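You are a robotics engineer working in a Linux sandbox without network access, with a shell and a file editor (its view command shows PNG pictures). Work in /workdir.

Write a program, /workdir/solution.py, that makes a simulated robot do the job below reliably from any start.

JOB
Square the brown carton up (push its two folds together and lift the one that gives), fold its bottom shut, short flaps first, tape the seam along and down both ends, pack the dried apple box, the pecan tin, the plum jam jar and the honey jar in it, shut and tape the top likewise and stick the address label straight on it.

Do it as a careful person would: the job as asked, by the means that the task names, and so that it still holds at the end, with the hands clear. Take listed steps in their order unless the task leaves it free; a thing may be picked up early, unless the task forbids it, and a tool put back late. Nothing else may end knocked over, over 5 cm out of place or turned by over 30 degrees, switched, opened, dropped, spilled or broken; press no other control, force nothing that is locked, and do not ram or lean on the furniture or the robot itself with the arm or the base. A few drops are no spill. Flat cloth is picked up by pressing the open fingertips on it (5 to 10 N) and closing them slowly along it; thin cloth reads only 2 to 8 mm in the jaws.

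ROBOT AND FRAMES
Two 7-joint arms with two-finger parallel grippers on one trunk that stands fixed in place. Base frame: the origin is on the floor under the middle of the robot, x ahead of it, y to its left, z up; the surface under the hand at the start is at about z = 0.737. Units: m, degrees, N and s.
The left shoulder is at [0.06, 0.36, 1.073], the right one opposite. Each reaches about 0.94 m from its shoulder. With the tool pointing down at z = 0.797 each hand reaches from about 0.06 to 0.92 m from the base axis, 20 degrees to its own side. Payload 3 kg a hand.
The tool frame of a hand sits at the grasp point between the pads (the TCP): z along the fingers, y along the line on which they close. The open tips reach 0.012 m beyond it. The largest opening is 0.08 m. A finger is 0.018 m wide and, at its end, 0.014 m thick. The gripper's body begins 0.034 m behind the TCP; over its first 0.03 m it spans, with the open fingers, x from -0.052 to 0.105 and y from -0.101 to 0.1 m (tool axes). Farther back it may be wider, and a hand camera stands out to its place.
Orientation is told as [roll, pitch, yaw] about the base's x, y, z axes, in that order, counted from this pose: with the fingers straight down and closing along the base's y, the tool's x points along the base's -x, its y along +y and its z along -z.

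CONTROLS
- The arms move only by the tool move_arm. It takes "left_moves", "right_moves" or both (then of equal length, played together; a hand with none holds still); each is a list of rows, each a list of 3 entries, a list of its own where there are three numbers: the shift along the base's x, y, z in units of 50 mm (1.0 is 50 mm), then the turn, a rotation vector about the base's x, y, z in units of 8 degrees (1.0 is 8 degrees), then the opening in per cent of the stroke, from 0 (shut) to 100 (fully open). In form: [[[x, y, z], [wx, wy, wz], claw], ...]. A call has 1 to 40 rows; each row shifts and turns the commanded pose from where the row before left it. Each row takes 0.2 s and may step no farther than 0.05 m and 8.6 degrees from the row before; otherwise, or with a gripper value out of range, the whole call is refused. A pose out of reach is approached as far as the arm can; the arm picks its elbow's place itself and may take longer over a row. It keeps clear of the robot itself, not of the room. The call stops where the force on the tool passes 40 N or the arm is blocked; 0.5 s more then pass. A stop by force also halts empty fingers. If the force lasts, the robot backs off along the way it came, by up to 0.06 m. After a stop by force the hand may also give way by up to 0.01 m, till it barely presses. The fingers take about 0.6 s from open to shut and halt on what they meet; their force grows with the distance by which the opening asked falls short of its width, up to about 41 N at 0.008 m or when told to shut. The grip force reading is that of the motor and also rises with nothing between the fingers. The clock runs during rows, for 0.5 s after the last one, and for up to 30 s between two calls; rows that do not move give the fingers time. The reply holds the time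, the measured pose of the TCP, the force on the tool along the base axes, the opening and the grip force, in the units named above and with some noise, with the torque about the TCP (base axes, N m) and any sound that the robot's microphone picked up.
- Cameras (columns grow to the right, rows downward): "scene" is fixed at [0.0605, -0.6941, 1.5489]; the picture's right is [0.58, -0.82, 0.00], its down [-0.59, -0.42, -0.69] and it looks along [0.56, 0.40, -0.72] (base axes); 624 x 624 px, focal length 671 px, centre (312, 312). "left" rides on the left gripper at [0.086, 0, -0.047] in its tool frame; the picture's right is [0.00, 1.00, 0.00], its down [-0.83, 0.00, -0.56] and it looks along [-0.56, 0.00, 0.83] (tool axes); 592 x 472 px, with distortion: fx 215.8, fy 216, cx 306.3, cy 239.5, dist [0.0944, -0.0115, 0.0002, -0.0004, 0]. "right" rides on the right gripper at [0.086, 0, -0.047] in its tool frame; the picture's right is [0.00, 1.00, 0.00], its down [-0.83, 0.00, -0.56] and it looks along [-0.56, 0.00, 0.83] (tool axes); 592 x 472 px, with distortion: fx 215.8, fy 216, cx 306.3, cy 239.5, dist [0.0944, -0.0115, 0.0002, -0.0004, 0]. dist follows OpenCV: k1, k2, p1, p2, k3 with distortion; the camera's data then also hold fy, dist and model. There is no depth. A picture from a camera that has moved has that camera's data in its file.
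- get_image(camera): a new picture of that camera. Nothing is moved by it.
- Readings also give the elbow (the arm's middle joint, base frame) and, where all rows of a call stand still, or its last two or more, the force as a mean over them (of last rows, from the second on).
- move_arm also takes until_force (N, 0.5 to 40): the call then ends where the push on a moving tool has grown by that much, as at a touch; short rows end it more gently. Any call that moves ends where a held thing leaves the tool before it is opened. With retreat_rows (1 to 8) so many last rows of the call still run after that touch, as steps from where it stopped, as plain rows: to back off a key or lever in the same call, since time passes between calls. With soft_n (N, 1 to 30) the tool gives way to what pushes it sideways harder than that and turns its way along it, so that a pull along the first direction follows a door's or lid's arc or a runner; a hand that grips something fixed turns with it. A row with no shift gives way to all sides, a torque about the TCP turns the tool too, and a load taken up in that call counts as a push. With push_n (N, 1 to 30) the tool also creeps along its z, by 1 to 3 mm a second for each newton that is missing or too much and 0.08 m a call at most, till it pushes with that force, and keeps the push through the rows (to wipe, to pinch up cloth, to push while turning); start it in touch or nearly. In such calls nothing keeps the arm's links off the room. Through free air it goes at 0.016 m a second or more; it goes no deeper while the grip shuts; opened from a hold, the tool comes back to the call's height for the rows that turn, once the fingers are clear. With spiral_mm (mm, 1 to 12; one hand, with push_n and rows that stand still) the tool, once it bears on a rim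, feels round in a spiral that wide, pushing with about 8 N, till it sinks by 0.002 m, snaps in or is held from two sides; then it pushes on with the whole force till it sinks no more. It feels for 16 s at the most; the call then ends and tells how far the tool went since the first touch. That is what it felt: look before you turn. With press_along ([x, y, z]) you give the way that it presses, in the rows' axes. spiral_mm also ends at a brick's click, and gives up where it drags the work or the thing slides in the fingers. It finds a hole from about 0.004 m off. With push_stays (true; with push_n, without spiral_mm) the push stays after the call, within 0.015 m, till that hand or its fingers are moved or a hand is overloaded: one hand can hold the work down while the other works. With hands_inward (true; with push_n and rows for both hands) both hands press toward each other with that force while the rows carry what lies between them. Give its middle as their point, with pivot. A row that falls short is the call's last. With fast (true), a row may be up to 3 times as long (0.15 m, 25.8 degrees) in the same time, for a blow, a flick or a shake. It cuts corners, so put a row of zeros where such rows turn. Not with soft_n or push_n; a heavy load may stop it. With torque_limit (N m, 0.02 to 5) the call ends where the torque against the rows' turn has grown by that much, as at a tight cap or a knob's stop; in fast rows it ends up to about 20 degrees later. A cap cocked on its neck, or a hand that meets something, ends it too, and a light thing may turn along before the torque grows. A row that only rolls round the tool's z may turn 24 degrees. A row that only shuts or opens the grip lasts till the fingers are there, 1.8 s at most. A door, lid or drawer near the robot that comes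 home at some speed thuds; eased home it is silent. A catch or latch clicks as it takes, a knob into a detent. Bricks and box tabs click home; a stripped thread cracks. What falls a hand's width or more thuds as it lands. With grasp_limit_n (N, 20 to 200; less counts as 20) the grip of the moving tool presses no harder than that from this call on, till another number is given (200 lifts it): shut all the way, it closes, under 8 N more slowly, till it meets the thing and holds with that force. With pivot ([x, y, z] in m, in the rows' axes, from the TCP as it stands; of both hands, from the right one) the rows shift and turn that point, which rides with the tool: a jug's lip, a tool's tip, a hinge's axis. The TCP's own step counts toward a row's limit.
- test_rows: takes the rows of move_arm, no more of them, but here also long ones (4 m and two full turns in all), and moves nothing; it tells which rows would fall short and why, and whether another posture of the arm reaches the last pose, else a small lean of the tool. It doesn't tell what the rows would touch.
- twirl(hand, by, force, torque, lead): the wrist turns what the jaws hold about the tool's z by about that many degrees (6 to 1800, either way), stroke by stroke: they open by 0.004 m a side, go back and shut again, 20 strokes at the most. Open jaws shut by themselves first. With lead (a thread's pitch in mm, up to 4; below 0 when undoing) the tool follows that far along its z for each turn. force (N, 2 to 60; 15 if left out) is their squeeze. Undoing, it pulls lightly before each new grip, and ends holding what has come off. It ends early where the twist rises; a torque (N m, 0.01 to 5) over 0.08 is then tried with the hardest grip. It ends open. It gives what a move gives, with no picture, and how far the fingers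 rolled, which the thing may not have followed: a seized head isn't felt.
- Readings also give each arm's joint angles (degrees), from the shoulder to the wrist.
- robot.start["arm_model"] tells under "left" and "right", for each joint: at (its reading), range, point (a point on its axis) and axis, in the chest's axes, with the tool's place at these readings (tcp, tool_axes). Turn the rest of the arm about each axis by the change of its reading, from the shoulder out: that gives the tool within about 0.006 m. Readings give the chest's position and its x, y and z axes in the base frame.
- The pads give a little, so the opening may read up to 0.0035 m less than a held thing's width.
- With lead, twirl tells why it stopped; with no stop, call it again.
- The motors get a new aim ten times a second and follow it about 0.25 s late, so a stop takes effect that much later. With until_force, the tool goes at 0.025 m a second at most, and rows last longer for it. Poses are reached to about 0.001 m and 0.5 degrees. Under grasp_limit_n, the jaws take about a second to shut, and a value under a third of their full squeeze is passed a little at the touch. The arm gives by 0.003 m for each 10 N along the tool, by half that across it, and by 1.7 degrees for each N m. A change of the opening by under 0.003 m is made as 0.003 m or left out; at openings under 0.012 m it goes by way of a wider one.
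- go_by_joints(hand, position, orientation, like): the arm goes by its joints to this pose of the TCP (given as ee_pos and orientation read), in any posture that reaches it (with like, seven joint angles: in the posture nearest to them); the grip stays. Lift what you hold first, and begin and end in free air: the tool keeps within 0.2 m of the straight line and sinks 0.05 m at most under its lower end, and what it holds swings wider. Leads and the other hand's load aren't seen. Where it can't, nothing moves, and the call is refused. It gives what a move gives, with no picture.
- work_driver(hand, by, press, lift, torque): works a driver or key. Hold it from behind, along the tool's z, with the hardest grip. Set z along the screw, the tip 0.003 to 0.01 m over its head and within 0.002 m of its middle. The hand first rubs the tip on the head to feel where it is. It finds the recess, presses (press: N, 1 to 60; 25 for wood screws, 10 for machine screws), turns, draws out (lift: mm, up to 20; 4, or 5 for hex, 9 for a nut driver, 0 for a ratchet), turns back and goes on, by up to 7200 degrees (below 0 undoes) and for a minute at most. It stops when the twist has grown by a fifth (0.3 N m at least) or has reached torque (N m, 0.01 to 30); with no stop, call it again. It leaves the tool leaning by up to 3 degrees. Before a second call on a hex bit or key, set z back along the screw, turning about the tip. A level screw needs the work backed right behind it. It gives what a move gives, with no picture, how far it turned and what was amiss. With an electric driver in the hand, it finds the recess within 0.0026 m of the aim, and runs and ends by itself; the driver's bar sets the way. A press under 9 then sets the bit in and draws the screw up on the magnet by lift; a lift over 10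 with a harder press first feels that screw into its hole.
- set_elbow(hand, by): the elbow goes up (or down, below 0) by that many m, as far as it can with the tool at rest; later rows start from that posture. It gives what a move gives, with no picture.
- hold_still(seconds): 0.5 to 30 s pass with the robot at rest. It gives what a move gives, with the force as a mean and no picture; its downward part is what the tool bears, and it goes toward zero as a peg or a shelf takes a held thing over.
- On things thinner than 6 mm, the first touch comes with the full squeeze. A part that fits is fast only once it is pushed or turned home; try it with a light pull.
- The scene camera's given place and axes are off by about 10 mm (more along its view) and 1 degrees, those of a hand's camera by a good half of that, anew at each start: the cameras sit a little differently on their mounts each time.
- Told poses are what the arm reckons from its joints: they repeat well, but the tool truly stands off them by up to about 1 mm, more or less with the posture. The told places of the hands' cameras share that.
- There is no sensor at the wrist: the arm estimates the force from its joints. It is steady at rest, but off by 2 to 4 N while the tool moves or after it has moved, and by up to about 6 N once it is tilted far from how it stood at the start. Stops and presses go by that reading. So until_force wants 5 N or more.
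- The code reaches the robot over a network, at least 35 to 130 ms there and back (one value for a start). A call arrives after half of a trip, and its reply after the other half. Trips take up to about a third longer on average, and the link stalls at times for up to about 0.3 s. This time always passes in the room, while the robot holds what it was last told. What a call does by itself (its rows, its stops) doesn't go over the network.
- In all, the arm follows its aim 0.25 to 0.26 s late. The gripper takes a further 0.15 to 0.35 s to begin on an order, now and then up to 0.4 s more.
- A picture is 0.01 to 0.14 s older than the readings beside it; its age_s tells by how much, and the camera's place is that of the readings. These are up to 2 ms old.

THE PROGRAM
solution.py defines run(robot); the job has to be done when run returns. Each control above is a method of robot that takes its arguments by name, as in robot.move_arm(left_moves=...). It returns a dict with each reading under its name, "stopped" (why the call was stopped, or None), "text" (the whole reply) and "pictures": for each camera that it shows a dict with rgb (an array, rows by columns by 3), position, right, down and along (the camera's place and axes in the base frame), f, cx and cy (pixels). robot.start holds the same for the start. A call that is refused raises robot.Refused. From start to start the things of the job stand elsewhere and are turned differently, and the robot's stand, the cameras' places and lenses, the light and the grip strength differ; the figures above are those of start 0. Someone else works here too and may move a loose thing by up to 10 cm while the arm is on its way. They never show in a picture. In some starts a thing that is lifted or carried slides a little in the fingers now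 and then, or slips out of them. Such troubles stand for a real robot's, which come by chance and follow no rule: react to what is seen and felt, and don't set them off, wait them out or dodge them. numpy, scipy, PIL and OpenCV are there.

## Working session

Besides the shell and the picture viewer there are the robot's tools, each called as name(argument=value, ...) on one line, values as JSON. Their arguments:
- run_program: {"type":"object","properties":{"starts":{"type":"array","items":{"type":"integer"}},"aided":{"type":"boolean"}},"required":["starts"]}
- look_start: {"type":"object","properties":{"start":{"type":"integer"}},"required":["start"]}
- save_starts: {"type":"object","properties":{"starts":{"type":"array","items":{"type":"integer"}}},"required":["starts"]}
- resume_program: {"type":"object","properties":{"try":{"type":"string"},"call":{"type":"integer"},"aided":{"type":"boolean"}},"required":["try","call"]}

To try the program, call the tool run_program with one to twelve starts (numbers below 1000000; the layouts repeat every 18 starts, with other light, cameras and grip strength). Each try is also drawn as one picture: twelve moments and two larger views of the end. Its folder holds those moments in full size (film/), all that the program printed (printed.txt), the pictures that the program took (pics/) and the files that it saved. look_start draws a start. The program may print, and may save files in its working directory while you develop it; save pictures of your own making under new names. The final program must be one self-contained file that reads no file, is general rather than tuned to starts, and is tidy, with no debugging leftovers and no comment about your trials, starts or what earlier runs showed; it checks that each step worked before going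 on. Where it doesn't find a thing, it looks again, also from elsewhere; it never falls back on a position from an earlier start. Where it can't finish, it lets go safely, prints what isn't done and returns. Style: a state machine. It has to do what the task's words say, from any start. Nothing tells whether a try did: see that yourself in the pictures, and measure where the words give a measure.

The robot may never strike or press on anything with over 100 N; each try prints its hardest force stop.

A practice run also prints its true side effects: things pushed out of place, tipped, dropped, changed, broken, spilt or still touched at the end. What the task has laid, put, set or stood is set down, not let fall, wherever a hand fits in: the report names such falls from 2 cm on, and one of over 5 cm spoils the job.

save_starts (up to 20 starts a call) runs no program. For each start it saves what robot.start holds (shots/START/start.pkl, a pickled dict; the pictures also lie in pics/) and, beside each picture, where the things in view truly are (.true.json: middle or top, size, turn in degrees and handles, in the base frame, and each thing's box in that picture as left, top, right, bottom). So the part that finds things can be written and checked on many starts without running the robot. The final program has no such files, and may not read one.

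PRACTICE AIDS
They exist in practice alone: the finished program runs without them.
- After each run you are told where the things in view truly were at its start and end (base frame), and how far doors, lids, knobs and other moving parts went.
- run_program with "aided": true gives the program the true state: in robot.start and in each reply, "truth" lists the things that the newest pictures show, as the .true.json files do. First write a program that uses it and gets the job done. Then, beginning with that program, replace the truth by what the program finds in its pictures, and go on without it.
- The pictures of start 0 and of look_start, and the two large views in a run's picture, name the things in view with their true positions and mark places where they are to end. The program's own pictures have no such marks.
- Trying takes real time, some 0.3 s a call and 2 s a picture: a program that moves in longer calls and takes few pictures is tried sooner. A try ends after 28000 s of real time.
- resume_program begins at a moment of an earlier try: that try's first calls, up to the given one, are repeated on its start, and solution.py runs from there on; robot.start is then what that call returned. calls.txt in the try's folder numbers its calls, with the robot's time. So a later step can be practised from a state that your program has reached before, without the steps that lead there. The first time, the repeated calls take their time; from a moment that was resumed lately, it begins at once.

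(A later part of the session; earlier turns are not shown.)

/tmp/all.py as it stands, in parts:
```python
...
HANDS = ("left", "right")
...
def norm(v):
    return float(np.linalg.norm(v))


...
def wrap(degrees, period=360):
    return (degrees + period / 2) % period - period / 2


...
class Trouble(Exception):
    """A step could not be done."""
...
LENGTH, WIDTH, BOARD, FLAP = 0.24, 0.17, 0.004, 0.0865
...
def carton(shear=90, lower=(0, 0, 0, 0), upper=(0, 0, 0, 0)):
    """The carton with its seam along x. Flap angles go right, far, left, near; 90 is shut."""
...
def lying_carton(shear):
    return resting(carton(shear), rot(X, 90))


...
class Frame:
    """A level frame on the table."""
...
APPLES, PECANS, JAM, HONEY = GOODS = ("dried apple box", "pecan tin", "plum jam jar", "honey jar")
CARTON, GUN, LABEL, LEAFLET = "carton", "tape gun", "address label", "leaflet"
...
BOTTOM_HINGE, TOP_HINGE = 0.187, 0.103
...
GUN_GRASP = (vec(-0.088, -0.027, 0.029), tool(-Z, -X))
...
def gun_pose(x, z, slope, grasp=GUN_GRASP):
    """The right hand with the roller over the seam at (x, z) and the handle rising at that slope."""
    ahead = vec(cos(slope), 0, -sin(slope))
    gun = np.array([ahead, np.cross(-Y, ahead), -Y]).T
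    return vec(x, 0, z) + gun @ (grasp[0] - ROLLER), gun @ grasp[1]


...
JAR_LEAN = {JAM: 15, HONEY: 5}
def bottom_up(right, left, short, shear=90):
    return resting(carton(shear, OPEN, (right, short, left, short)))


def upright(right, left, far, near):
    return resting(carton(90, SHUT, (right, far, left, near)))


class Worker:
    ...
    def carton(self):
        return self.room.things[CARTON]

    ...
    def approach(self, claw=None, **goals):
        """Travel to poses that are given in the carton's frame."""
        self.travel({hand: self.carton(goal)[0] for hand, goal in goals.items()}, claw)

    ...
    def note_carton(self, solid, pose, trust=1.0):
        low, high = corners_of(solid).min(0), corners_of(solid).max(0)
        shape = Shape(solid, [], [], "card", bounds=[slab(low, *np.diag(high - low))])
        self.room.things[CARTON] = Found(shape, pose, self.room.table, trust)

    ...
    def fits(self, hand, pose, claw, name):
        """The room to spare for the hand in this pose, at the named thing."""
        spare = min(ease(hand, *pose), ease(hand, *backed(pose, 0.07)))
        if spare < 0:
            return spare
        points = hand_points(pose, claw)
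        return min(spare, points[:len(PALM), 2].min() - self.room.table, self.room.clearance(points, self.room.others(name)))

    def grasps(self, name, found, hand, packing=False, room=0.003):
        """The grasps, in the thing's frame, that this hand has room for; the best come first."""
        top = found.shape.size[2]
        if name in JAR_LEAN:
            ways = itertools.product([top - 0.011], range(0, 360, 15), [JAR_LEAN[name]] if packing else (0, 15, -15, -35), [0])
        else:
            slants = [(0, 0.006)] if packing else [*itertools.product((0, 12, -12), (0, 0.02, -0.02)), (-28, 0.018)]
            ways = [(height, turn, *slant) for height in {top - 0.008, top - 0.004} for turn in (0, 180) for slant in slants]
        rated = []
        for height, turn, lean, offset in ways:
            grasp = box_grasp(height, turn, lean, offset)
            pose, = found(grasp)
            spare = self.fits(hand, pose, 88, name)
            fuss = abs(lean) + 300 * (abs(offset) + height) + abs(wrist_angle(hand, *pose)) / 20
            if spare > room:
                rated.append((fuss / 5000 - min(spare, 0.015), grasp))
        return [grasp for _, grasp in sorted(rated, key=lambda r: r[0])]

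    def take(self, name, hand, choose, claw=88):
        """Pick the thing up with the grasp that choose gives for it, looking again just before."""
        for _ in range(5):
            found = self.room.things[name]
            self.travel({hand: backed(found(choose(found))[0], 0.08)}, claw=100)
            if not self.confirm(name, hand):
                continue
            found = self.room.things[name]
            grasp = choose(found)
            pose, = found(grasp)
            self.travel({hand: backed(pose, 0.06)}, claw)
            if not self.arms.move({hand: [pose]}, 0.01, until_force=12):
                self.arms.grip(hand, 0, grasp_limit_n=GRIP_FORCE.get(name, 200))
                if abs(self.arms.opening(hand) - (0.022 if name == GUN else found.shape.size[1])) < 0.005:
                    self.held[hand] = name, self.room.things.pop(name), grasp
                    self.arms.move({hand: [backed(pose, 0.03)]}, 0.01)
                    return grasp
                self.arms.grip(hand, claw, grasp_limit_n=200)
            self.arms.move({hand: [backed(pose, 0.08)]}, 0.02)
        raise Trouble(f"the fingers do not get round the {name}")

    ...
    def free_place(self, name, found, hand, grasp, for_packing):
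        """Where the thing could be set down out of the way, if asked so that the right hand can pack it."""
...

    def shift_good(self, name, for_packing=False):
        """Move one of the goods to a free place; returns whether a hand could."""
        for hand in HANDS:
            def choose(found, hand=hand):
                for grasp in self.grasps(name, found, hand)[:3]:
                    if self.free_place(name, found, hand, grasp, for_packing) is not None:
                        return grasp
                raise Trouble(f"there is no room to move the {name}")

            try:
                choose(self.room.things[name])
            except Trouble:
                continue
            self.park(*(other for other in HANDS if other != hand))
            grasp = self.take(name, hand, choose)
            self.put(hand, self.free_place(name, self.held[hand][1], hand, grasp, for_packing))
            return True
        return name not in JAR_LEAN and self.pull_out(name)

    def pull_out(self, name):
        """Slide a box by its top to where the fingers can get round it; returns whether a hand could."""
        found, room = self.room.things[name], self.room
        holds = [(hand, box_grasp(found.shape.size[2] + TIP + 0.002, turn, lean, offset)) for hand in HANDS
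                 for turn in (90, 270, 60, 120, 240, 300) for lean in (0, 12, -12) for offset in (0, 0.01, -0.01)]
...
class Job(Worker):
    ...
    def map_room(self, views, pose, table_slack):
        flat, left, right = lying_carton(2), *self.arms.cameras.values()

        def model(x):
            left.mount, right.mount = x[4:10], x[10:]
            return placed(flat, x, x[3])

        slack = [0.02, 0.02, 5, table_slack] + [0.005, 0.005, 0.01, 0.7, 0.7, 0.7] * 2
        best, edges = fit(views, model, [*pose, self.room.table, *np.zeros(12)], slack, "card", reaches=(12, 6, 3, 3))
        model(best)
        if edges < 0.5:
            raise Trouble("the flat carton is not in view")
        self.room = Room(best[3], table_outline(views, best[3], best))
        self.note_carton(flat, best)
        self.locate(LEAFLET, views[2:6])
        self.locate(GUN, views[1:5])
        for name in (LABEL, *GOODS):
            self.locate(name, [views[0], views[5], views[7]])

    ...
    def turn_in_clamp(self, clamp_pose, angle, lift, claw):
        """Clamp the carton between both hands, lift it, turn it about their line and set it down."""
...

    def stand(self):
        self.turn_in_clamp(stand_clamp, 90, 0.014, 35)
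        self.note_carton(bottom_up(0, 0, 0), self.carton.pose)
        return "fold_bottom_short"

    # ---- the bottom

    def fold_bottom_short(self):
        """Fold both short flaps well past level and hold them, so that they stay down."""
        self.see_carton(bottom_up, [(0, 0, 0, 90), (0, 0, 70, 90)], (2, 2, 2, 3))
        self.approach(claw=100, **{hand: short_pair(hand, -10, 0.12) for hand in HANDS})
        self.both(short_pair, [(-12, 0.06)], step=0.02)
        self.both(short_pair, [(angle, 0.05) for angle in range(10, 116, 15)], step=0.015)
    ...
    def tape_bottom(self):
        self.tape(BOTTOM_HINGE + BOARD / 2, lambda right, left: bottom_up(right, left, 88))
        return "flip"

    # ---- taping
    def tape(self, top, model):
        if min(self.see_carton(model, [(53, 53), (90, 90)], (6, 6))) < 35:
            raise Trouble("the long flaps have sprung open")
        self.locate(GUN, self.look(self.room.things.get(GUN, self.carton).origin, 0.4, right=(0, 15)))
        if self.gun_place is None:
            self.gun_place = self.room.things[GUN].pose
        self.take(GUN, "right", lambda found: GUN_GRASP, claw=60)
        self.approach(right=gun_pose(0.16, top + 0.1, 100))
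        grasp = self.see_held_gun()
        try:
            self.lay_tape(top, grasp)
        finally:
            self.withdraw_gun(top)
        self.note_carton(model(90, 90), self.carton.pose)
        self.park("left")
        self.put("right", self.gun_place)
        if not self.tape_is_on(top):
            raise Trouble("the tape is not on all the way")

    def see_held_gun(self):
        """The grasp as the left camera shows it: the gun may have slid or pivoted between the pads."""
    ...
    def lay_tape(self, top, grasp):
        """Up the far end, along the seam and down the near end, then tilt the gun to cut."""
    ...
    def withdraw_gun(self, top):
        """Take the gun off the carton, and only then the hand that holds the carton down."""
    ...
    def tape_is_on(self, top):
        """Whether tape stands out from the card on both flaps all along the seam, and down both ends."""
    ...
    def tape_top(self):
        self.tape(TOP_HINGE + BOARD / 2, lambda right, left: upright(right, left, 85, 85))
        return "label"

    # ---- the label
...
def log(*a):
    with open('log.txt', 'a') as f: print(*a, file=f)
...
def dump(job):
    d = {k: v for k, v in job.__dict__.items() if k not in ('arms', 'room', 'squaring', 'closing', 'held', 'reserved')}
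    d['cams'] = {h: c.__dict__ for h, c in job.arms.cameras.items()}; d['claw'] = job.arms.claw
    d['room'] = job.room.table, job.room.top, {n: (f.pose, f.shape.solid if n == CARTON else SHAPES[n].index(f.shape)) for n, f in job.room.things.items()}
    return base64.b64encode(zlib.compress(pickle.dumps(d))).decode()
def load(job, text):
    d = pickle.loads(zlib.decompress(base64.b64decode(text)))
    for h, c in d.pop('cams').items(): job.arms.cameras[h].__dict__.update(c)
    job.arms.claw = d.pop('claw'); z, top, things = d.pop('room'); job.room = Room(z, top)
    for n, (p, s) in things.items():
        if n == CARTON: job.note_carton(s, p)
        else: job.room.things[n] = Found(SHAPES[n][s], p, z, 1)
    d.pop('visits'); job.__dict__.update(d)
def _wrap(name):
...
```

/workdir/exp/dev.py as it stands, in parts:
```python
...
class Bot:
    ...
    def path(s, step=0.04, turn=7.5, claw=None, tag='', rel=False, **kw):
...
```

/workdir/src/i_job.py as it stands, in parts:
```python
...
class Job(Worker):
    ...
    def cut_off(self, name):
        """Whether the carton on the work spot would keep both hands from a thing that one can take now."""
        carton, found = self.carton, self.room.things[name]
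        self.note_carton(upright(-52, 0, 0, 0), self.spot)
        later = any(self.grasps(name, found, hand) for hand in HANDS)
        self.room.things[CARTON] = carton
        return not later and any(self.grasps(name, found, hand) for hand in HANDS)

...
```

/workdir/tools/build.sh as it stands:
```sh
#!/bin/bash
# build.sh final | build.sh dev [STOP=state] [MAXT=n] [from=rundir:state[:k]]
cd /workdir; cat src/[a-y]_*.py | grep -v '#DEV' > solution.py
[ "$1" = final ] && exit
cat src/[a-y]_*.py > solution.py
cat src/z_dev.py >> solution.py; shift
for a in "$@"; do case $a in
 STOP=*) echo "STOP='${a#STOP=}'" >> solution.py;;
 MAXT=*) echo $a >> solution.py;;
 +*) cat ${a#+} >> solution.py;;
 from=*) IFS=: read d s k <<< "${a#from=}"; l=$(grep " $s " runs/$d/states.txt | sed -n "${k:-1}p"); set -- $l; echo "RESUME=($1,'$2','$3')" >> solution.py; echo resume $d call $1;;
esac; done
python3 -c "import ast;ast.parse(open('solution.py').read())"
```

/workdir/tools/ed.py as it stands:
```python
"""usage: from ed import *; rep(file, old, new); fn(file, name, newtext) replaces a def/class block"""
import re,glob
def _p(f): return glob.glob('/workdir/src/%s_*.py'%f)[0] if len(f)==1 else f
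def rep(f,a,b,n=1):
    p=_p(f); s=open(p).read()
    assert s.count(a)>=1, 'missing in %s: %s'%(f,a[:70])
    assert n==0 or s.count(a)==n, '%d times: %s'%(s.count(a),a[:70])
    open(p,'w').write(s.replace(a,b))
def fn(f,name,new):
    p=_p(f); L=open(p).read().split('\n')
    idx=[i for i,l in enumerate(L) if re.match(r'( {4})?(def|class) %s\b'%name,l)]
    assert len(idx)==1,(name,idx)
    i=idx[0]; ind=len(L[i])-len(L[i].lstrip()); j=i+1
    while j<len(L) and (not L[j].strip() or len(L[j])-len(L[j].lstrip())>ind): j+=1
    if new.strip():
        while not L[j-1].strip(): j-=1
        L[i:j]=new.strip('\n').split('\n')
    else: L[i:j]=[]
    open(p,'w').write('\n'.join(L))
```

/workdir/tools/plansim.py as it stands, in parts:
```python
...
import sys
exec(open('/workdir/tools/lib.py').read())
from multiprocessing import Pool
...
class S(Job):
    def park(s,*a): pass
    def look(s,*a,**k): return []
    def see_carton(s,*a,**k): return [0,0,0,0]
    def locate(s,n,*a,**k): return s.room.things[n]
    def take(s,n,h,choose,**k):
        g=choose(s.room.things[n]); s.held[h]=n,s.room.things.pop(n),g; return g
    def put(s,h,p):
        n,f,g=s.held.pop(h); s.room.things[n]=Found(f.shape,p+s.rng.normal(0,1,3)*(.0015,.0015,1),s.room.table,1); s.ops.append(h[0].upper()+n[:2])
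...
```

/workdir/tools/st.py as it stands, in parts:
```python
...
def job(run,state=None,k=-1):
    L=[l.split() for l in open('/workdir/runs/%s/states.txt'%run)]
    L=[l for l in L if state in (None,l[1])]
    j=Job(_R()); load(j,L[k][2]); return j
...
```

```bash
cd /workdir && cat > /tmp/e.py <<'E'
import sys; sys.path.insert(0,'/workdir/tools')
from ed import *
fn('i','stand','''
    def stand(self):
        def tube(standing, shear):
            return bottom_up(0, 0, 0, shear) if standing > 0.5 else lying_carton(shear)

        expected = int(self.carton.shape.size[2] > 0.2)
        if self.see_carton(tube, [(expected, 90), (1 - expected, 90)], (0.01, 3))[0] > 0.5:
            return "fold_bottom_short"
        self.turn_in_clamp(stand_clamp, 90, 0.014, 35)
        self.note_carton(bottom_up(0, 0, 0), self.carton.pose)
        return "stand"
''')
rep('i','''        self.tape(BOTTOM_HINGE + BOARD / 2, lambda right, left: bottom_up(right, left, 88))
        return "flip"
''','''        return self.tape(BOTTOM_HINGE + BOARD / 2, lambda right, left: bottom_up(right, left, 88),
                         "fold_bottom_long", "tape_bottom", "flip")
''')
rep('i','''        self.tape(TOP_HINGE + BOARD / 2, lambda right, left: upright(right, left, 85, 85))
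        return "label"
''','''        return self.tape(TOP_HINGE + BOARD / 2, lambda right, left: upright(right, left, 85, 85),
                         "fold_top_long", "tape_top", "label")
''')
fn('i','tape','''
    def tape(self, top, model, before, again, after):
        """Tape a seam unless it is taped; returns the state that follows."""
        guesses = [(53, 53), (90, 90)] if self.carton.shape.size[2] > top + 0.02 else [(90, 90), (53, 53)]
        flaps = min(self.see_carton(model, guesses, (6, 6)))
        if flaps < 35:
            return before
        taped, lost = flaps > 75 and self.tape_is_on(top), GUN not in self.room.things
        gun = self.locate(GUN, self.look(self.room.things.get(GUN, self.gun_place).origin, 0.4, right=(0, 15)))
        if taped and not lost and norm((gun.pose - self.gun_place.pose)[:2]) + abs(wrap(gun.yaw - self.gun_place.yaw)) / 600 < 0.025:
            return after
        self.take(GUN, "right", lambda found: GUN_GRASP, claw=60)
        if not taped:
            self.approach(right=gun_pose(0.16, top + 0.1, 100))
            grasp = self.see_held_gun()
            try:
                self.lay_tape(top, grasp)
            finally:
                self.withdraw_gun(top)
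            self.note_carton(model(90, 90), self.carton.pose)
            self.park("left")
        self.put("right", self.gun_place.pose)
        return again
''')
rep('i','''        self.locate(GUN, views[1:5])
''','''        self.gun_place = self.locate(GUN, views[1:5])
''')
rep('z',"if k not in ('arms', 'room', 'squaring', 'closing', 'held', 'reserved')}","if k not in ('arms', 'room', 'squaring', 'closing', 'held', 'reserved')}\n    d['gun_place'] = job.gun_place and job.gun_place.pose")
rep('z',"    d.pop('visits'); job.__dict__.update(d)","    d['gun_place'] = Frame(things[GUN][0] if d['gun_place'] is None else d['gun_place'], z) if GUN in things or d['gun_place'] is not None else None\n    d.pop('visits'); job.__dict__.update(d)")
rep('h','range(0, 360, 15), [JAR_LEAN[name]] if packing else (0, 15, -15, -35), [0])','range(0, 360, 10), [JAR_LEAN[name]] if packing else (0, 15, -15, -30, -45), [0])')
rep('h','spare = self.fits(hand, pose, 88, name)\n            fuss','spare = self.fits(hand, pose, claw_for(found), name)\n            fuss')
rep('h','''def upright(right''','''def claw_for(found):
    """The opening that lets the fingers down on both sides of one of the goods."""
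    return (found.shape.size[1] + 0.013) / 0.0008


def upright(right''')
rep('h','def take(self, name, hand, choose, claw=88):','def take(self, name, hand, choose):')
rep('h','''            grasp = choose(found)
            pose, = found(grasp)
''','''            grasp, claw = choose(found), 60 if name == GUN else claw_for(found)
            pose, = found(grasp)
''')
rep('i','lambda found: GUN_GRASP, claw=60)','lambda found: GUN_GRASP)')
fn('h','shift_good','''
    def shift_good(self, name, for_packing=False):
        """Move one of the goods to a free place; returns whether a hand could."""
        def carry(hand, room):
            def choose(found):
                for grasp in self.grasps(name, found, hand, room=room)[:3]:
                    if self.free_place(name, found, hand, grasp, for_packing) is not None:
                        return grasp
                raise Trouble(f"there is no room to move the {name}")

            try:
                choose(self.room.things[name])
            except Trouble:
                return False
            self.park(*(other for other in HANDS if other != hand))
            room -= 0.003
            grasp = self.take(name, hand, choose)
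            self.put(hand, self.free_place(name, self.held[hand][1], hand, grasp, for_packing))
            return True

        return (any(carry(hand, 0.003) for hand in HANDS) or name not in JAR_LEAN and self.pull_out(name)
                or any(carry(hand, -0.003) for hand in HANDS))
''')
E
python3 /tmp/e.py; cd /tmp; cat > t.py <<'E'
exec(open('/workdir/tools/st.py').read())
for j in (job('059_start15','lay_out',1),job('059_start15','pack',-1)):
    f=j.room.things[JAM]; t=time.time()
    g=j.grasps(JAM,f,'right',room=-.003); print(len(g),time.time()-t)
    if g: print(j.free_place(JAM,f,'right',g[0],False)*1000, j.fits('right',f(g[0])[0],80,JAM), time.time()-t)
E
python3 t.py; cd /workdir; python3 tools/plansim.py 3
```

```text
1 0.020574092864990234
[ 620.   -20.  1253.7] 0.0009554346289990523 0.3206367492675781
0 0.019622325897216797
54 of 54
```

```bash
cd /workdir && cat > /tmp/e.py <<'E'
import sys; sys.path.insert(0,'/workdir/tools')
from ed import *
rep('i','return not later and any(self.grasps(name, found, hand) for hand in HANDS)','return not later and any(self.grasps(name, found, hand, room=-0.003) for hand in HANDS)')
E
python3 /tmp/e.py; cat > tools/sum.sh <<'E'
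#!/bin/bash
# sum.sh run : troubles and ends per start
for d in /workdir/runs/$1_start*; do echo "## ${d##*_}: $(grep -E '^END' $d/log.txt)"; grep -B1 -E '^(TROUBLE|CRASH)' $d/log.txt | grep -v '^--' | sed -E 's/ \(the readings.*//; s/; the commanded.*//' | cut -c1-${W:-200}; done
E
chmod +x tools/sum.sh; tools/build.sh dev MAXT=2
```

```text
(no output)
```

run_program(starts=[19,20,22,23,24,27,32,35], aided=true)

```text
start 19: the program ran to its end; ended at 498 s after 248 calls; force stops 3, the hardest at 53 N; side effects: none; picture: runs/063_start19/film.png
truly, at the start (base frame, m): brown carton middle [0.588, -0.268, 0.739], turned -81.0 degrees; dried apple box middle [0.553, 0.027, 0.754], turned -87.0 degrees; brown carton inside top [0.544, -0.275, 0.826], turned -81.0 degrees; pecan tin middle [0.668, 0.029, 0.752], turned -162.0 degrees; plum jam jar middle [0.579, -0.08, 0.766], turned 87.0 degrees; honey jar middle [0.465, -0.135, 0.766], turned -51.0 degrees; address label middle [0.849, -0.068, 0.813], turned -77.0 degrees; brown carton back bottom flap middle [0.521, -0.45, 0.749], turned to 0.0 degrees (shut 90.0, open 0.0); brown carton front bottom flap middle [0.495, -0.282, 0.739], turned to 0.0 degrees (shut 90.0, open 0.0); brown carton left bottom flap middle [0.493, -0.247, 0.746], turned to 0.0 degrees (shut 90.0, open 0.0); brown carton right bottom flap middle [0.53, -0.484, 0.742], turned to -0.0 degrees (shut 90.0, open 0.0); brown carton back wall middle [0.614, -0.436, 0.749], turned to 178.0 degrees (shut 90.0, open 0.0); brown carton left wall middle [0.582, -0.233, 0.746], turned to 2.0 degrees (shut 90.0, open 0.0); brown carton right wall middle [0.619, -0.471, 0.742], turned to 2.0 degrees (shut 90.0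, open 0.0); brown carton back top flap middle [0.706, -0.422, 0.749], turned to 0.0 degrees (shut 90.0, open 0.0); brown carton left top flap middle [0.671, -0.22, 0.746], turned to 0.0 degrees (shut 90.0, open 0.0)
truly, at the end (base frame, m): brown carton middle [0.607, -0.368, 0.874], turned -4.0 degrees; dried apple box middle [0.558, 0.058, 0.754], turned -132.0 degrees; brown carton inside top [0.613, -0.282, 0.918], turned -4.0 degrees; pecan tin middle [0.759, 0.079, 0.752], turned 153.0 degrees; plum jam jar middle [0.661, 0.158, 0.766], turned 87.0 degrees; honey jar middle [0.561, 0.158, 0.766], turned -51.0 degrees; address label middle [0.849, -0.068, 0.813], turned -77.0 degrees; brown carton left bottom flap middle [0.537, -0.277, 0.921], turned to 90.0 degrees (shut 90.0, open 0.0); brown carton left wall middle [0.495, -0.272, 0.874], turned to 88.1 degrees (shut 90.0, open 0.0); brown carton front bottom flap middle [0.61, -0.325, 0.924], turned to 90.2 degrees (shut 90.0, open 0.0); brown carton back bottom flap middle [0.622, -0.239, 0.924], turned to 90.3 degrees (shut 90.0, open 0.0); brown carton back wall middle [0.625, -0.196, 0.874], turned to 91.9 degrees (shut 90.0, open 0.0); brown carton right bottom flap middle [0.695, -0.287, 0.921], turned to 90.0 degrees (shut 90.0, open 0.0); brown carton left top flap middle [0.495, -0.272, 0.784], turned to -0.0 degrees (shut 90.0, open 0.0); brown carton front top flap middle [0.607, -0.367, 0.78], turned to 1.2 degrees (shut 90.0, open 0.0); brown carton right wall middle [0.738, -0.291, 0.874], turned to 88.1 degrees (shut 90.0, open 0.0)
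truly, parts that move: brown carton back bottom flap turns from 90 (shut) to 0 (open) degrees: 0 at the start, 0 to 90.3 on the way, 90.3 at the end; brown carton front bottom flap turns from 90 (shut) to 0 (open) degrees: 0 at the start, -0.3 to 90.3 on the way, 90.2 at the end; brown carton left bottom flap turns from 90 (shut) to 0 (open) degrees: 0 at the start, 0 to 145.5 on the way, 90 at the end; brown carton right bottom flap turns from 90 (shut) to 0 (open) degrees: -0 at the start, -0 to 145 on the way, 90 at the end; brown carton back wall turns from 90 (shut) to 0 (open) degrees: 178 at the start, 45 to 178 on the way, 91.9 at the end; brown carton left wall turns from 90 (shut) to 0 (open) degrees: 2 at the start, 2 to 135 on the way, 88.1 at the end; brown carton right wall turns from 90 (shut) to 0 (open) degrees: 2 at the start, 2 to 135 on the way, 88.1 at the end; brown carton back top flap turns from 90 (shut) to 0 (open) degrees: 0 at the start, -0.1 to 0.9 on the way, 0.3 at the end
Trying to tape the bottom: stopped in row 10 (left hand): the force on the tool passed its limit at 51 N (the readings are from after the stop) (hand on the other arm); the commanded pose is now the measured one
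Trying to tape the bottom: stopped in row 10 (right hand): the force on the tool passed its limit at 46 N (the readings are from after the stop) (hand on the other arm); the commanded pose is now the measured one

start 20: the program ran to its end; ended at 543 s after 289 calls; force stops 0; side effects: none; picture: runs/063_start20/film.png
truly, at the start (base frame, m): brown carton middle [0.654, -0.03, 0.746], turned -98.0 degrees; dried apple box middle [0.476, 0.25, 0.761], turned -70.0 degrees; brown carton inside top [0.61, -0.024, 0.833], turned -98.0 degrees; pecan tin middle [0.639, 0.345, 0.759], turned -26.0 degrees; plum jam jar middle [0.6, 0.172, 0.773], turned 115.0 degrees; honey jar middle [0.462, 0.143, 0.773], turned -80.0 degrees; address label middle [0.701, 0.204, 0.819], turned -95.0 degrees; brown carton back wall middle [0.631, -0.198, 0.756], turned to 178.0 degrees (shut 90.0, open 0.0); brown carton back bottom flap middle [0.538, -0.185, 0.756], turned to 0.0 degrees (shut 90.0, open 0.0); brown carton right bottom flap middle [0.537, -0.221, 0.749], turned to -0.0 degrees (shut 90.0, open 0.0); brown carton front bottom flap middle [0.561, -0.017, 0.746], turned to 0.0 degrees (shut 90.0, open 0.0); brown carton back top flap middle [0.724, -0.211, 0.756], turned to 0.0 degrees (shut 90.0, open 0.0); brown carton left wall middle [0.659, 0.005, 0.753], turned to 2.0 degrees (shut 90.0, open 0.0); brown carton left bottom flap middle [0.57, 0.017, 0.753], turned to 0.0 degrees (shut 90.0, open 0.0); brown carton front top flap middle [0.747, -0.043, 0.746], turned to 0.0 degrees (shut 90.0, open 0.0); brown carton left top flap middle [0.748, -0.008, 0.753], turned to 0.0 degrees (shut 90.0, open 0.0)
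truly, at the end (base frame, m): brown carton middle [0.575, -0.256, 0.881], turned 10.0 degrees; dried apple box middle [0.476, 0.25, 0.761], turned -70.0 degrees; pecan tin middle [0.639, 0.345, 0.759], turned -26.0 degrees; plum jam jar middle [0.781, 0.337, 0.773], turned 70.0 degrees; honey jar middle [0.461, 0.377, 0.773], turned -80.0 degrees; address label middle [0.701, 0.204, 0.819], turned -95.0 degrees; brown carton front bottom flap middle [0.569, -0.222, 0.957], turned to 53.2 degrees (shut 90.0, open 0.0); brown carton right bottom flap middle [0.64, -0.154, 0.927], turned to 89.9 degrees (shut 90.0, open 0.0); brown carton back bottom flap middle [0.557, -0.118, 0.957], turned to 53.2 degrees (shut 90.0, open 0.0); brown carton right wall middle [0.683, -0.148, 0.881], turned to 87.7 degrees (shut 90.0, open 0.0); brown carton left bottom flap middle [0.486, -0.186, 0.928], turned to 89.5 degrees (shut 90.0, open 0.0); brown carton back wall middle [0.55, -0.084, 0.881], turned to 92.3 degrees (shut 90.0, open 0.0); brown carton left wall middle [0.443, -0.192, 0.881], turned to 87.7 degrees (shut 90.0, open 0.0); brown carton front top flap middle [0.575, -0.256, 0.787], turned to 0.3 degrees (shut 90.0, open 0.0); brown carton right top flap middle [0.683, -0.148, 0.791], turned to 0.0 degrees (shut 90.0, open 0.0); brown carton back top flap middle [0.55, -0.085, 0.787], turned to 0.7 degrees (shut 90.0, open 0.0)
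truly, parts that move: brown carton back wall turns from 90 (shut) to 0 (open) degrees: 178 at the start, 45 to 178 on the way, 92.3 at the end; brown carton back bottom flap turns from 90 (shut) to 0 (open) degrees: 0 at the start, 0 to 90.3 on the way, 53.2 at the end; brown carton right bottom flap turns from 90 (shut) to 0 (open) degrees: -0 at the start, -0 to 144.1 on the way, 89.9 at the end; brown carton front bottom flap turns from 90 (shut) to 0 (open) degrees: 0 at the start, 0 to 90.3 on the way, 53.2 at the end; brown carton back top flap turns from 90 (shut) to 0 (open) degrees: 0 at the start, 0 to 0.7 on the way, 0.7 at the end; brown carton left wall turns from 90 (shut) to 0 (open) degrees: 2 at the start, 2 to 135 on the way, 87.7 at the end; brown carton left bottom flap turns from 90 (shut) to 0 (open) degrees: 0 at the start, 0 to 145.8 on the way, 89.5 at the end; brown carton front top flap turns from 90 (shut) to 0 (open) degrees: 0 at the start, -0.4 to 0.7 on the way, 0.3 at the end
Trying to square the carton up: the right hand found nothing to press on
Trying to tape the bottom: the fingers do not get round the tape gun

start 22: the program ran to its end; ended at 533 s after 266 calls; force stops 2, the hardest at 54 N; side effects: none; picture: runs/063_start22/film.png
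truly, at the start (base frame, m): brown carton middle [0.693, -0.065, 0.747], turned -73.0 degrees; dried apple box middle [0.564, 0.147, 0.762], turned -101.0 degrees; brown carton inside top [0.651, -0.078, 0.833], turned -73.0 degrees; pecan tin middle [0.559, 0.279, 0.76], turned -96.0 degrees; plum jam jar middle [0.5, 0.03, 0.773], turned -50.0 degrees; honey jar middle [0.708, 0.142, 0.773], turned 117.0 degrees; address label middle [0.712, 0.28, 0.82], turned -99.0 degrees; brown carton front bottom flap middle [0.604, -0.093, 0.747], turned to 0.0 degrees (shut 90.0, open 0.0); brown carton back bottom flap middle [0.653, -0.255, 0.756], turned to 0.0 degrees (shut 90.0, open 0.0); brown carton left bottom flap middle [0.597, -0.058, 0.754], turned to 0.0 degrees (shut 90.0, open 0.0); brown carton right bottom flap middle [0.667, -0.288, 0.75], turned to -0.0 degrees (shut 90.0, open 0.0); label feeder middle [0.737, 0.276, 0.782], turned -99.0 degrees; brown carton back wall middle [0.743, -0.228, 0.756], turned to 178.0 degrees (shut 90.0, open 0.0); brown carton left wall middle [0.683, -0.032, 0.754], turned to 2.0 degrees (shut 90.0, open 0.0); brown carton right wall middle [0.753, -0.262, 0.75], turned to 2.0 degrees (shut 90.0, open 0.0); brown carton front top flap middle [0.783, -0.038, 0.747], turned to 0.0 degrees (shut 90.0, open 0.0)
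truly, at the end (base frame, m): brown carton middle [0.622, -0.285, 0.881], turned -10.0 degrees; dried apple box middle [0.902, 0.36, 0.762], turned 1.0 degrees; brown carton inside top [0.637, -0.2, 0.926], turned -10.0 degrees; pecan tin middle [0.536, 0.321, 0.76], turned -96.0 degrees; plum jam jar middle [0.562, 0.399, 0.773], turned -50.0 degrees; honey jar middle [0.708, 0.142, 0.773], turned 117.0 degrees; address label middle [0.712, 0.28, 0.82], turned -99.0 degrees; brown carton left bottom flap middle [0.562, -0.189, 0.928], turned to 90.0 degrees (shut 90.0, open 0.0); brown carton front bottom flap middle [0.629, -0.243, 0.932], turned to 90.2 degrees (shut 90.0, open 0.0); brown carton left wall middle [0.52, -0.18, 0.881], turned to 87.7 degrees (shut 90.0, open 0.0); brown carton back bottom flap middle [0.65, -0.158, 0.932], turned to 90.3 degrees (shut 90.0, open 0.0); brown carton right bottom flap middle [0.718, -0.212, 0.928], turned to 90.0 degrees (shut 90.0, open 0.0); brown carton back wall middle [0.657, -0.115, 0.881], turned to 92.3 degrees (shut 90.0, open 0.0); brown carton left top flap middle [0.52, -0.18, 0.791], turned to -0.0 degrees (shut 90.0, open 0.0); brown carton front top flap middle [0.622, -0.284, 0.788], turned to 1.1 degrees (shut 90.0, open 0.0); brown carton right wall middle [0.76, -0.22, 0.881], turned to 87.7 degrees (shut 90.0, open 0.0)
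truly, parts that move: brown carton front bottom flap turns from 90 (shut) to 0 (open) degrees: 0 at the start, -0.3 to 90.3 on the way, 90.2 at the end; brown carton back bottom flap turns from 90 (shut) to 0 (open) degrees: 0 at the start, 0 to 90.3 on the way, 90.3 at the end; brown carton left bottom flap turns from 90 (shut) to 0 (open) degrees: 0 at the start, 0 to 145.2 on the way, 90 at the end; brown carton right bottom flap turns from 90 (shut) to 0 (open) degrees: -0 at the start, -0 to 144.8 on the way, 90 at the end; brown carton back wall turns from 90 (shut) to 0 (open) degrees: 178 at the start, 45 to 178 on the way, 92.3 at the end; brown carton left wall turns from 90 (shut) to 0 (open) degrees: 2 at the start, 2 to 135 on the way, 87.7 at the end; brown carton right wall turns from 90 (shut) to 0 (open) degrees: 2 at the start, 2 to 135 on the way, 87.7 at the end; brown carton front top flap turns from 90 (shut) to 0 (open) degrees: 0 at the start, 0 to 1.2 on the way, 1.1 at the end
Trying to make room for the carton: stopped in row 6 (left hand): the held thing left the tool; the commanded pose is now the measured one
Trying to tape the bottom: stopped in row 10 (right hand): the force on the tool passed its limit at 54 N (the readings are from after the stop) (hand on the other arm); the commanded pose is now the measured one

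start 23: the program ran to its end; ended at 1164 s after 595 calls; force stops 0; side effects: none; picture: runs/063_start23/film.png
truly, at the start (base frame, m): brown carton middle [0.622, -0.127, 0.75], turned -90.0 degrees; dried apple box middle [0.473, 0.182, 0.765], turned -56.0 degrees; brown carton inside top [0.578, -0.126, 0.836], turned -90.0 degrees; pecan tin middle [0.586, 0.22, 0.763], turned -176.0 degrees; plum jam jar middle [0.572, 0.139, 0.776], turned -98.0 degrees; honey jar middle [0.476, 0.031, 0.776], turned -84.0 degrees; address label middle [0.713, 0.138, 0.823], turned -90.0 degrees; brown carton back wall middle [0.621, -0.297, 0.76], turned to 178.0 degrees (shut 90.0, open 0.0); brown carton left wall middle [0.622, -0.092, 0.757], turned to 2.0 degrees (shut 90.0, open 0.0); brown carton front bottom flap middle [0.528, -0.126, 0.75], turned to 0.0 degrees (shut 90.0, open 0.0); brown carton back bottom flap middle [0.527, -0.296, 0.76], turned to 0.0 degrees (shut 90.0, open 0.0); brown carton left bottom flap middle [0.532, -0.091, 0.757], turned to 0.0 degrees (shut 90.0, open 0.0); brown carton front top flap middle [0.716, -0.127, 0.75], turned to 0.0 degrees (shut 90.0, open 0.0); brown carton back top flap middle [0.715, -0.297, 0.76], turned to 0.0 degrees (shut 90.0, open 0.0); brown carton left top flap middle [0.712, -0.092, 0.757], turned to 0.0 degrees (shut 90.0, open 0.0); brown carton right wall middle [0.621, -0.332, 0.753], turned to 2.0 degrees (shut 90.0, open 0.0)
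truly, at the end (base frame, m): brown carton middle [0.585, -0.231, 0.8], turned -171.0 degrees; address label middle [0.564, -0.104, 0.853], turned -81.0 degrees; red tape gun middle [0.629, -0.548, 0.777], turned 9.0 degrees
truly, parts that move: brown carton back wall turns from 90 (shut) to 0 (open) degrees: 178 at the start, 45 to 178 on the way, 92.2 at the end; brown carton left wall turns from 90 (shut) to 0 (open) degrees: 2 at the start, 2 to 135 on the way, 87.8 at the end; brown carton front bottom flap turns from 90 (shut) to 0 (open) degrees: 0 at the start, 0 to 90.3 on the way, 90 at the end; brown carton back bottom flap turns from 90 (shut) to 0 (open) degrees: 0 at the start, 0 to 90.3 on the way, 90 at the end; brown carton left bottom flap turns from 90 (shut) to 0 (open) degrees: 0 at the start, -0.1 to 146.3 on the way, 89.7 at the end; brown carton front top flap turns from 90 (shut) to 0 (open) degrees: 0 at the start, -87.1 to 90.3 on the way, 90.2 at the end; brown carton back top flap turns from 90 (shut) to 0 (open) degrees: 0 at the start, -5.4 to 90.3 on the way, 90.2 at the end; brown carton left top flap turns from 90 (shut) to 0 (open) degrees: 0 at the start, -0.4 to 136 on the way, 90 at the end
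Trying to tape the bottom: the tape gun has slid in the fingers
The carton is packed, taped and labelled.

start 24: the program ran to its end; ended at 278 s after 161 calls; force stops 0; side effects: pp carton back is still touched; picture: runs/063_start24/film.png
truly, at the start (base frame, m): brown carton middle [0.454, -0.181, 0.735], turned -70.0 degrees; dried apple box middle [0.344, 0.191, 0.751], turned -89.0 degrees; brown carton inside top [0.412, -0.197, 0.822], turned -70.0 degrees; pecan tin middle [0.448, 0.237, 0.749], turned -69.0 degrees; plum jam jar middle [0.493, 0.058, 0.762], turned -89.0 degrees; honey jar middle [0.394, 0.026, 0.762], turned -93.0 degrees; address label middle [0.597, 0.122, 0.809], turned -79.0 degrees; brown carton back wall middle [0.513, -0.341, 0.745], turned to 178.0 degrees (shut 90.0, open 0.0); brown carton back top flap middle [0.601, -0.308, 0.745], turned to 0.0 degrees (shut 90.0, open 0.0); label feeder middle [0.623, 0.127, 0.771], turned -79.0 degrees; brown carton back bottom flap middle [0.425, -0.373, 0.745], turned to 0.0 degrees (shut 90.0, open 0.0); brown carton front top flap middle [0.542, -0.149, 0.735], turned to 0.0 degrees (shut 90.0, open 0.0); red tape gun middle [0.602, -0.577, 0.763], turned 22.0 degrees; brown carton left wall middle [0.442, -0.148, 0.742], turned to 2.0 degrees (shut 90.0, open 0.0); brown carton left top flap middle [0.526, -0.117, 0.742], turned to 0.0 degrees (shut 90.0, open 0.0); brown carton front bottom flap middle [0.366, -0.214, 0.735], turned to 0.0 degrees (shut 90.0, open 0.0)
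truly, at the end (base frame, m): brown carton middle [0.454, -0.21, 0.735], turned -73.0 degrees; dried apple box middle [0.344, 0.191, 0.751], turned -89.0 degrees; brown carton inside top [0.411, -0.223, 0.822], turned -73.0 degrees; pecan tin middle [0.448, 0.237, 0.749], turned -69.0 degrees; plum jam jar middle [0.493, 0.058, 0.762], turned -89.0 degrees; honey jar middle [0.641, -0.06, 0.762], turned -85.0 degrees; address label middle [0.597, 0.122, 0.809], turned -79.0 degrees; brown carton left wall middle [0.439, -0.162, 0.786], turned to 33.3 degrees (shut 90.0, open 0.0); brown carton back wall middle [0.494, -0.346, 0.833], turned to 146.7 degrees (shut 90.0, open 0.0); brown carton left top flap middle [0.525, -0.136, 0.786], turned to 0.0 degrees (shut 90.0, open 0.0); brown carton left bottom flap middle [0.353, -0.188, 0.786], turned to 0.0 degrees (shut 90.0, open 0.0); brown carton back top flap middle [0.584, -0.319, 0.833], turned to 0.1 degrees (shut 90.0, open 0.0); brown carton back bottom flap middle [0.404, -0.373, 0.833], turned to 0.1 degrees (shut 90.0, open 0.0); brown carton right bottom flap middle [0.422, -0.42, 0.782], turned to -0.0 degrees (shut 90.0, open 0.0); brown carton front top flap middle [0.543, -0.183, 0.736], turned to 0.2 degrees (shut 90.0, open 0.0); brown carton front bottom flap middle [0.364, -0.237, 0.735], turned to 0.0 degrees (shut 90.0, open 0.0)
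truly, parts that move: brown carton back wall turns from 90 (shut) to 0 (open) degrees: 178 at the start, 55.3 to 178 on the way, 146.7 at the end; brown carton back top flap turns from 90 (shut) to 0 (open) degrees: 0 at the start, 0 to 0.1 on the way, 0.1 at the end; brown carton back bottom flap turns from 90 (shut) to 0 (open) degrees: 0 at the start, 0 to 0.1 on the way, 0.1 at the end; brown carton front top flap turns from 90 (shut) to 0 (open) degrees: 0 at the start, 0 to 0.3 on the way, 0.2 at the end; brown carton left wall turns from 90 (shut) to 0 (open) degrees: 2 at the start, 2 to 124.7 on the way, 33.3 at the end; brown carton left top flap turns from 90 (shut) to 0 (open) degrees: 0 at the start, 0 to 0 on the way, 0 at the end; brown carton front bottom flap turns from 90 (shut) to 0 (open) degrees: 0 at the start, 0 to 0 on the way, 0 at the end; brown carton left bottom flap turns from 90 (shut) to 0 (open) degrees: 0 at the start, 0 to 0 on the way, 0 at the end
Trying to square the carton up: the right hand found nothing to press on
Trying to square the carton up: the right hand did not get where it was sent

start 27: the program ran to its end; ended at 732 s after 359 calls; force stops 1, the hardest at 45 N; side effects: pp carton back bottom is still touched; picture: runs/063_start27/film.png
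truly, at the start (base frame, m): brown carton middle [0.593, -0.285, 0.741], turned -94.0 degrees; dried apple box middle [0.54, 0.137, 0.756], turned -176.0 degrees; brown carton inside top [0.548, -0.282, 0.827], turned -94.0 degrees; pecan tin middle [0.601, 0.01, 0.754], turned 22.0 degrees; plum jam jar middle [0.474, -0.06, 0.767], turned -155.0 degrees; honey jar middle [0.611, -0.112, 0.767], turned -3.0 degrees; address label middle [0.721, 0.023, 0.814], turned -77.0 degrees; brown carton back bottom flap middle [0.487, -0.448, 0.75], turned to 0.0 degrees (shut 90.0, open 0.0); brown carton front bottom flap middle [0.499, -0.279, 0.741], turned to 0.0 degrees (shut 90.0, open 0.0); brown carton left bottom flap middle [0.505, -0.244, 0.747], turned to 0.0 degrees (shut 90.0, open 0.0); brown carton back wall middle [0.581, -0.455, 0.75], turned to 178.0 degrees (shut 90.0, open 0.0); brown carton right bottom flap middle [0.488, -0.484, 0.744], turned to -0.0 degrees (shut 90.0, open 0.0); brown carton left wall middle [0.595, -0.25, 0.747], turned to 2.0 degrees (shut 90.0, open 0.0); brown carton right wall middle [0.578, -0.49, 0.744], turned to 2.0 degrees (shut 90.0, open 0.0); brown carton back top flap middle [0.674, -0.461, 0.75], turned to 0.0 degrees (shut 90.0, open 0.0); brown carton front top flap middle [0.686, -0.292, 0.741], turned to 0.0 degrees (shut 90.0, open 0.0)
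truly, at the end (base frame, m): brown carton middle [0.526, -0.384, 0.875], turned 4.0 degrees; dried apple box middle [0.54, 0.137, 0.756], turned -176.0 degrees; brown carton inside top [0.52, -0.297, 0.92], turned 4.0 degrees; pecan tin middle [0.542, -0.82, 0.754], turned 22.0 degrees; plum jam jar middle [0.641, 0.12, 0.767], turned -109.0 degrees; honey jar middle [0.72, -0.58, 0.767], turned -7.0 degrees; address label middle [0.721, 0.023, 0.814], turned -77.0 degrees; brown carton back bottom flap middle [0.522, -0.253, 0.926], turned to 90.2 degrees (shut 90.0, open 0.0); brown carton back wall middle [0.519, -0.21, 0.875], turned to 91.8 degrees (shut 90.0, open 0.0); brown carton right bottom flap middle [0.601, -0.291, 0.922], turned to 90.0 degrees (shut 90.0, open 0.0); brown carton front bottom flap middle [0.523, -0.341, 0.926], turned to 90.2 degrees (shut 90.0, open 0.0); brown carton left bottom flap middle [0.444, -0.304, 0.922], turned to 90.0 degrees (shut 90.0, open 0.0); brown carton right wall middle [0.644, -0.289, 0.875], turned to 88.2 degrees (shut 90.0, open 0.0); brown carton back top flap middle [0.519, -0.21, 0.781], turned to -0.4 degrees (shut 90.0, open 0.0); brown carton left wall middle [0.401, -0.305, 0.875], turned to 88.2 degrees (shut 90.0, open 0.0); brown carton right top flap middle [0.644, -0.289, 0.785], turned to 0.0 degrees (shut 90.0, open 0.0)
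truly, parts that move: brown carton back bottom flap turns from 90 (shut) to 0 (open) degrees: 0 at the start, 0 to 90.3 on the way, 90.2 at the end; brown carton front bottom flap turns from 90 (shut) to 0 (open) degrees: 0 at the start, -0.3 to 90.3 on the way, 90.2 at the end; brown carton left bottom flap turns from 90 (shut) to 0 (open) degrees: 0 at the start, 0 to 145.5 on the way, 90 at the end; brown carton back wall turns from 90 (shut) to 0 (open) degrees: 178 at the start, 45 to 178 on the way, 91.8 at the end; brown carton right bottom flap turns from 90 (shut) to 0 (open) degrees: -0 at the start, -0 to 145.4 on the way, 90 at the end; brown carton left wall turns from 90 (shut) to 0 (open) degrees: 2 at the start, 2 to 135 on the way, 88.2 at the end; brown carton right wall turns from 90 (shut) to 0 (open) degrees: 2 at the start, 2 to 135 on the way, 88.2 at the end; brown carton back top flap turns from 90 (shut) to 0 (open) degrees: 0 at the start, -0.4 to 2.6 on the way, -0.4 at the end
Trying to turn it upright: the left hand did not get where it was sent
Trying to turn it upright: there is no room to move the pecan tin

start 32: the program ran to its end; ended at 566 s after 285 calls; force stops 1, the hardest at 74 N; side effects: pp gun is still touched; picture: runs/063_start32/film.png
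truly, at the start (base frame, m): brown carton middle [0.48, -0.347, 0.75], turned -83.0 degrees; dried apple box middle [0.462, 0.089, 0.766], turned -113.0 degrees; brown carton inside top [0.436, -0.353, 0.837], turned -83.0 degrees; pecan tin middle [0.577, -0.002, 0.764], turned 118.0 degrees; plum jam jar middle [0.489, -0.14, 0.777], turned -73.0 degrees; honey jar middle [0.435, -0.057, 0.777], turned -179.0 degrees; address label middle [0.701, -0.041, 0.824], turned -99.0 degrees; brown carton back bottom flap middle [0.407, -0.527, 0.76], turned to 0.0 degrees (shut 90.0, open 0.0); brown carton back wall middle [0.5, -0.516, 0.76], turned to 178.0 degrees (shut 90.0, open 0.0); brown carton right bottom flap middle [0.415, -0.562, 0.753], turned to -0.0 degrees (shut 90.0, open 0.0); brown carton right wall middle [0.505, -0.551, 0.753], turned to 2.0 degrees (shut 90.0, open 0.0); brown carton front bottom flap middle [0.387, -0.358, 0.75], turned to 0.0 degrees (shut 90.0, open 0.0); brown carton back top flap middle [0.594, -0.504, 0.76], turned to 0.0 degrees (shut 90.0, open 0.0); brown carton left bottom flap middle [0.386, -0.323, 0.757], turned to 0.0 degrees (shut 90.0, open 0.0); brown carton left wall middle [0.476, -0.312, 0.757], turned to 2.0 degrees (shut 90.0, open 0.0); brown carton front top flap middle [0.573, -0.336, 0.75], turned to 0.0 degrees (shut 90.0, open 0.0)
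truly, at the end (base frame, m): brown carton middle [0.48, -0.468, 0.885], turned 0.0 degrees; dried apple box middle [0.462, 0.089, 0.766], turned -113.0 degrees; brown carton inside top [0.479, -0.381, 0.93], turned 0.0 degrees; pecan tin middle [0.577, -0.002, 0.764], turned 118.0 degrees; red tape gun middle [0.35, -0.368, 1.156], turned 47.0 degrees; brown carton back bottom flap middle [0.486, -0.337, 0.936], turned to 90.3 degrees (shut 90.0, open 0.0); brown carton back wall middle [0.486, -0.294, 0.885], turned to 92.3 degrees (shut 90.0, open 0.0); brown carton right bottom flap middle [0.561, -0.379, 0.932], turned to 90.0 degrees (shut 90.0, open 0.0); brown carton left bottom flap middle [0.404, -0.383, 0.932], turned to 90.0 degrees (shut 90.0, open 0.0); brown carton front bottom flap middle [0.48, -0.424, 0.936], turned to 90.3 degrees (shut 90.0, open 0.0); brown carton left wall middle [0.361, -0.381, 0.885], turned to 87.7 degrees (shut 90.0, open 0.0); brown carton right wall middle [0.605, -0.38, 0.885], turned to 87.7 degrees (shut 90.0, open 0.0); brown carton back top flap middle [0.486, -0.295, 0.791], turned to 0.8 degrees (shut 90.0, open 0.0); brown carton left top flap middle [0.361, -0.381, 0.795], turned to 0.0 degrees (shut 90.0, open 0.0); brown carton right top flap middle [0.605, -0.381, 0.795], turned to -0.0 degrees (shut 90.0, open 0.0); brown carton front top flap middle [0.48, -0.467, 0.791], turned to 1.3 degrees (shut 90.0, open 0.0)
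truly, parts that move: brown carton back bottom flap turns from 90 (shut) to 0 (open) degrees: 0 at the start, 0 to 90.3 on the way, 90.3 at the end; brown carton back wall turns from 90 (shut) to 0 (open) degrees: 178 at the start, 45 to 178 on the way, 92.3 at the end; brown carton right bottom flap turns from 90 (shut) to 0 (open) degrees: -0 at the start, -0 to 147.3 on the way, 90 at the end; brown carton right wall turns from 90 (shut) to 0 (open) degrees: 2 at the start, 2 to 135 on the way, 87.7 at the end; brown carton front bottom flap turns from 90 (shut) to 0 (open) degrees: 0 at the start, 0 to 90.3 on the way, 90.3 at the end; brown carton back top flap turns from 90 (shut) to 0 (open) degrees: 0 at the start, -0.1 to 1 on the way, 0.8 at the end; brown carton left bottom flap turns from 90 (shut) to 0 (open) degrees: 0 at the start, 0 to 147.1 on the way, 90 at the end; brown carton left wall turns from 90 (shut) to 0 (open) degrees: 2 at the start, 2 to 135 on the way, 87.7 at the end
Trying to square the carton up: the right hand found nothing to press on
Trying to tape the bottom: the left hand did not get where it was sent
Backing off: the left hand did not get where it was sent

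start 35: the program ran to its end; ended at 453 s after 231 calls; force stops 2, the hardest at 43 N; side effects: pp gun is still touched; picture: runs/063_start35/film.png
truly, at the start (base frame, m): brown carton middle [0.495, -0.173, 0.747], turned -94.0 degrees; dried apple box middle [0.4, 0.125, 0.762], turned -91.0 degrees; brown carton inside top [0.451, -0.17, 0.834], turned -94.0 degrees; pecan tin middle [0.503, 0.151, 0.76], turned -2.0 degrees; plum jam jar middle [0.503, 0.234, 0.774], turned -37.0 degrees; honey jar middle [0.397, 0.006, 0.774], turned 71.0 degrees; address label middle [0.616, 0.051, 0.82], turned -90.0 degrees; brown carton back wall middle [0.484, -0.342, 0.757], turned to 178.0 degrees (shut 90.0, open 0.0); brown carton back bottom flap middle [0.39, -0.336, 0.757], turned to 0.0 degrees (shut 90.0, open 0.0); brown carton right wall middle [0.482, -0.378, 0.75], turned to 2.0 degrees (shut 90.0, open 0.0); brown carton back top flap middle [0.578, -0.349, 0.757], turned to 0.0 degrees (shut 90.0, open 0.0); brown carton right bottom flap middle [0.392, -0.372, 0.75], turned to -0.0 degrees (shut 90.0, open 0.0); brown carton front bottom flap middle [0.401, -0.167, 0.747], turned to 0.0 degrees (shut 90.0, open 0.0); brown carton left wall middle [0.497, -0.138, 0.754], turned to 2.0 degrees (shut 90.0, open 0.0); brown carton left bottom flap middle [0.408, -0.132, 0.754], turned to 0.0 degrees (shut 90.0, open 0.0); label feeder middle [0.642, 0.05, 0.783], turned -90.0 degrees
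truly, at the end (base frame, m): brown carton middle [0.532, -0.362, 0.882], turned 35.0 degrees; pecan tin middle [0.479, 0.109, 0.76], turned -2.0 degrees; plum jam jar middle [0.503, 0.234, 0.774], turned -37.0 degrees; honey jar middle [0.402, 0.258, 0.774], turned 71.0 degrees; address label middle [0.616, 0.051, 0.82], turned -90.0 degrees; red tape gun middle [0.683, -0.157, 1.168], turned -145.0 degrees; brown carton back bottom flap middle [0.458, -0.244, 0.958], turned to 53.1 degrees (shut 90.0, open 0.0); brown carton front bottom flap middle [0.513, -0.333, 0.958], turned to 53.2 degrees (shut 90.0, open 0.0); brown carton right bottom flap middle [0.549, -0.242, 0.929], turned to 90.0 degrees (shut 90.0, open 0.0); brown carton left bottom flap middle [0.422, -0.335, 0.928], turned to 90.1 degrees (shut 90.0, open 0.0); brown carton back wall middle [0.438, -0.216, 0.882], turned to 92.3 degrees (shut 90.0, open 0.0); brown carton right wall middle [0.585, -0.219, 0.882], turned to 87.7 degrees (shut 90.0, open 0.0); brown carton left wall middle [0.385, -0.358, 0.882], turned to 87.7 degrees (shut 90.0, open 0.0); brown carton back top flap middle [0.438, -0.216, 0.788], turned to 0.0 degrees (shut 90.0, open 0.0); brown carton right top flap middle [0.585, -0.219, 0.792], turned to -0.0 degrees (shut 90.0, open 0.0); brown carton left top flap middle [0.385, -0.358, 0.792], turned to 0.0 degrees (shut 90.0, open 0.0)
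truly, parts that move: brown carton back wall turns from 90 (shut) to 0 (open) degrees: 178 at the start, 45 to 178 on the way, 92.3 at the end; brown carton back bottom flap turns from 90 (shut) to 0 (open) degrees: 0 at the start, 0 to 90.3 on the way, 53.1 at the end; brown carton right wall turns from 90 (shut) to 0 (open) degrees: 2 at the start, 2 to 135 on the way, 87.7 at the end; brown carton back top flap turns from 90 (shut) to 0 (open) degrees: 0 at the start, -0.6 to 1 on the way, 0 at the end; brown carton right bottom flap turns from 90 (shut) to 0 (open) degrees: -0 at the start, -0 to 144.6 on the way, 90 at the end; brown carton front bottom flap turns from 90 (shut) to 0 (open) degrees: 0 at the start, -0.2 to 90.3 on the way, 53.2 at the end; brown carton left wall turns from 90 (shut) to 0 (open) degrees: 2 at the start, 2 to 135 on the way, 87.7 at the end; brown carton left bottom flap turns from 90 (shut) to 0 (open) degrees: 0 at the start, 0 to 148 on the way, 90.1 at the end
Trying to square the carton up: stopped in row 3 (right hand): the force on the tool passed its limit at 40 N (the readings are from after the stop); the commanded pose is now the measured one
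Trying to square the carton up: stopped in row 3 (right hand): the force on the tool passed its limit at 43 N (the readings are from after the stop); the commanded pose is now the measured one
```

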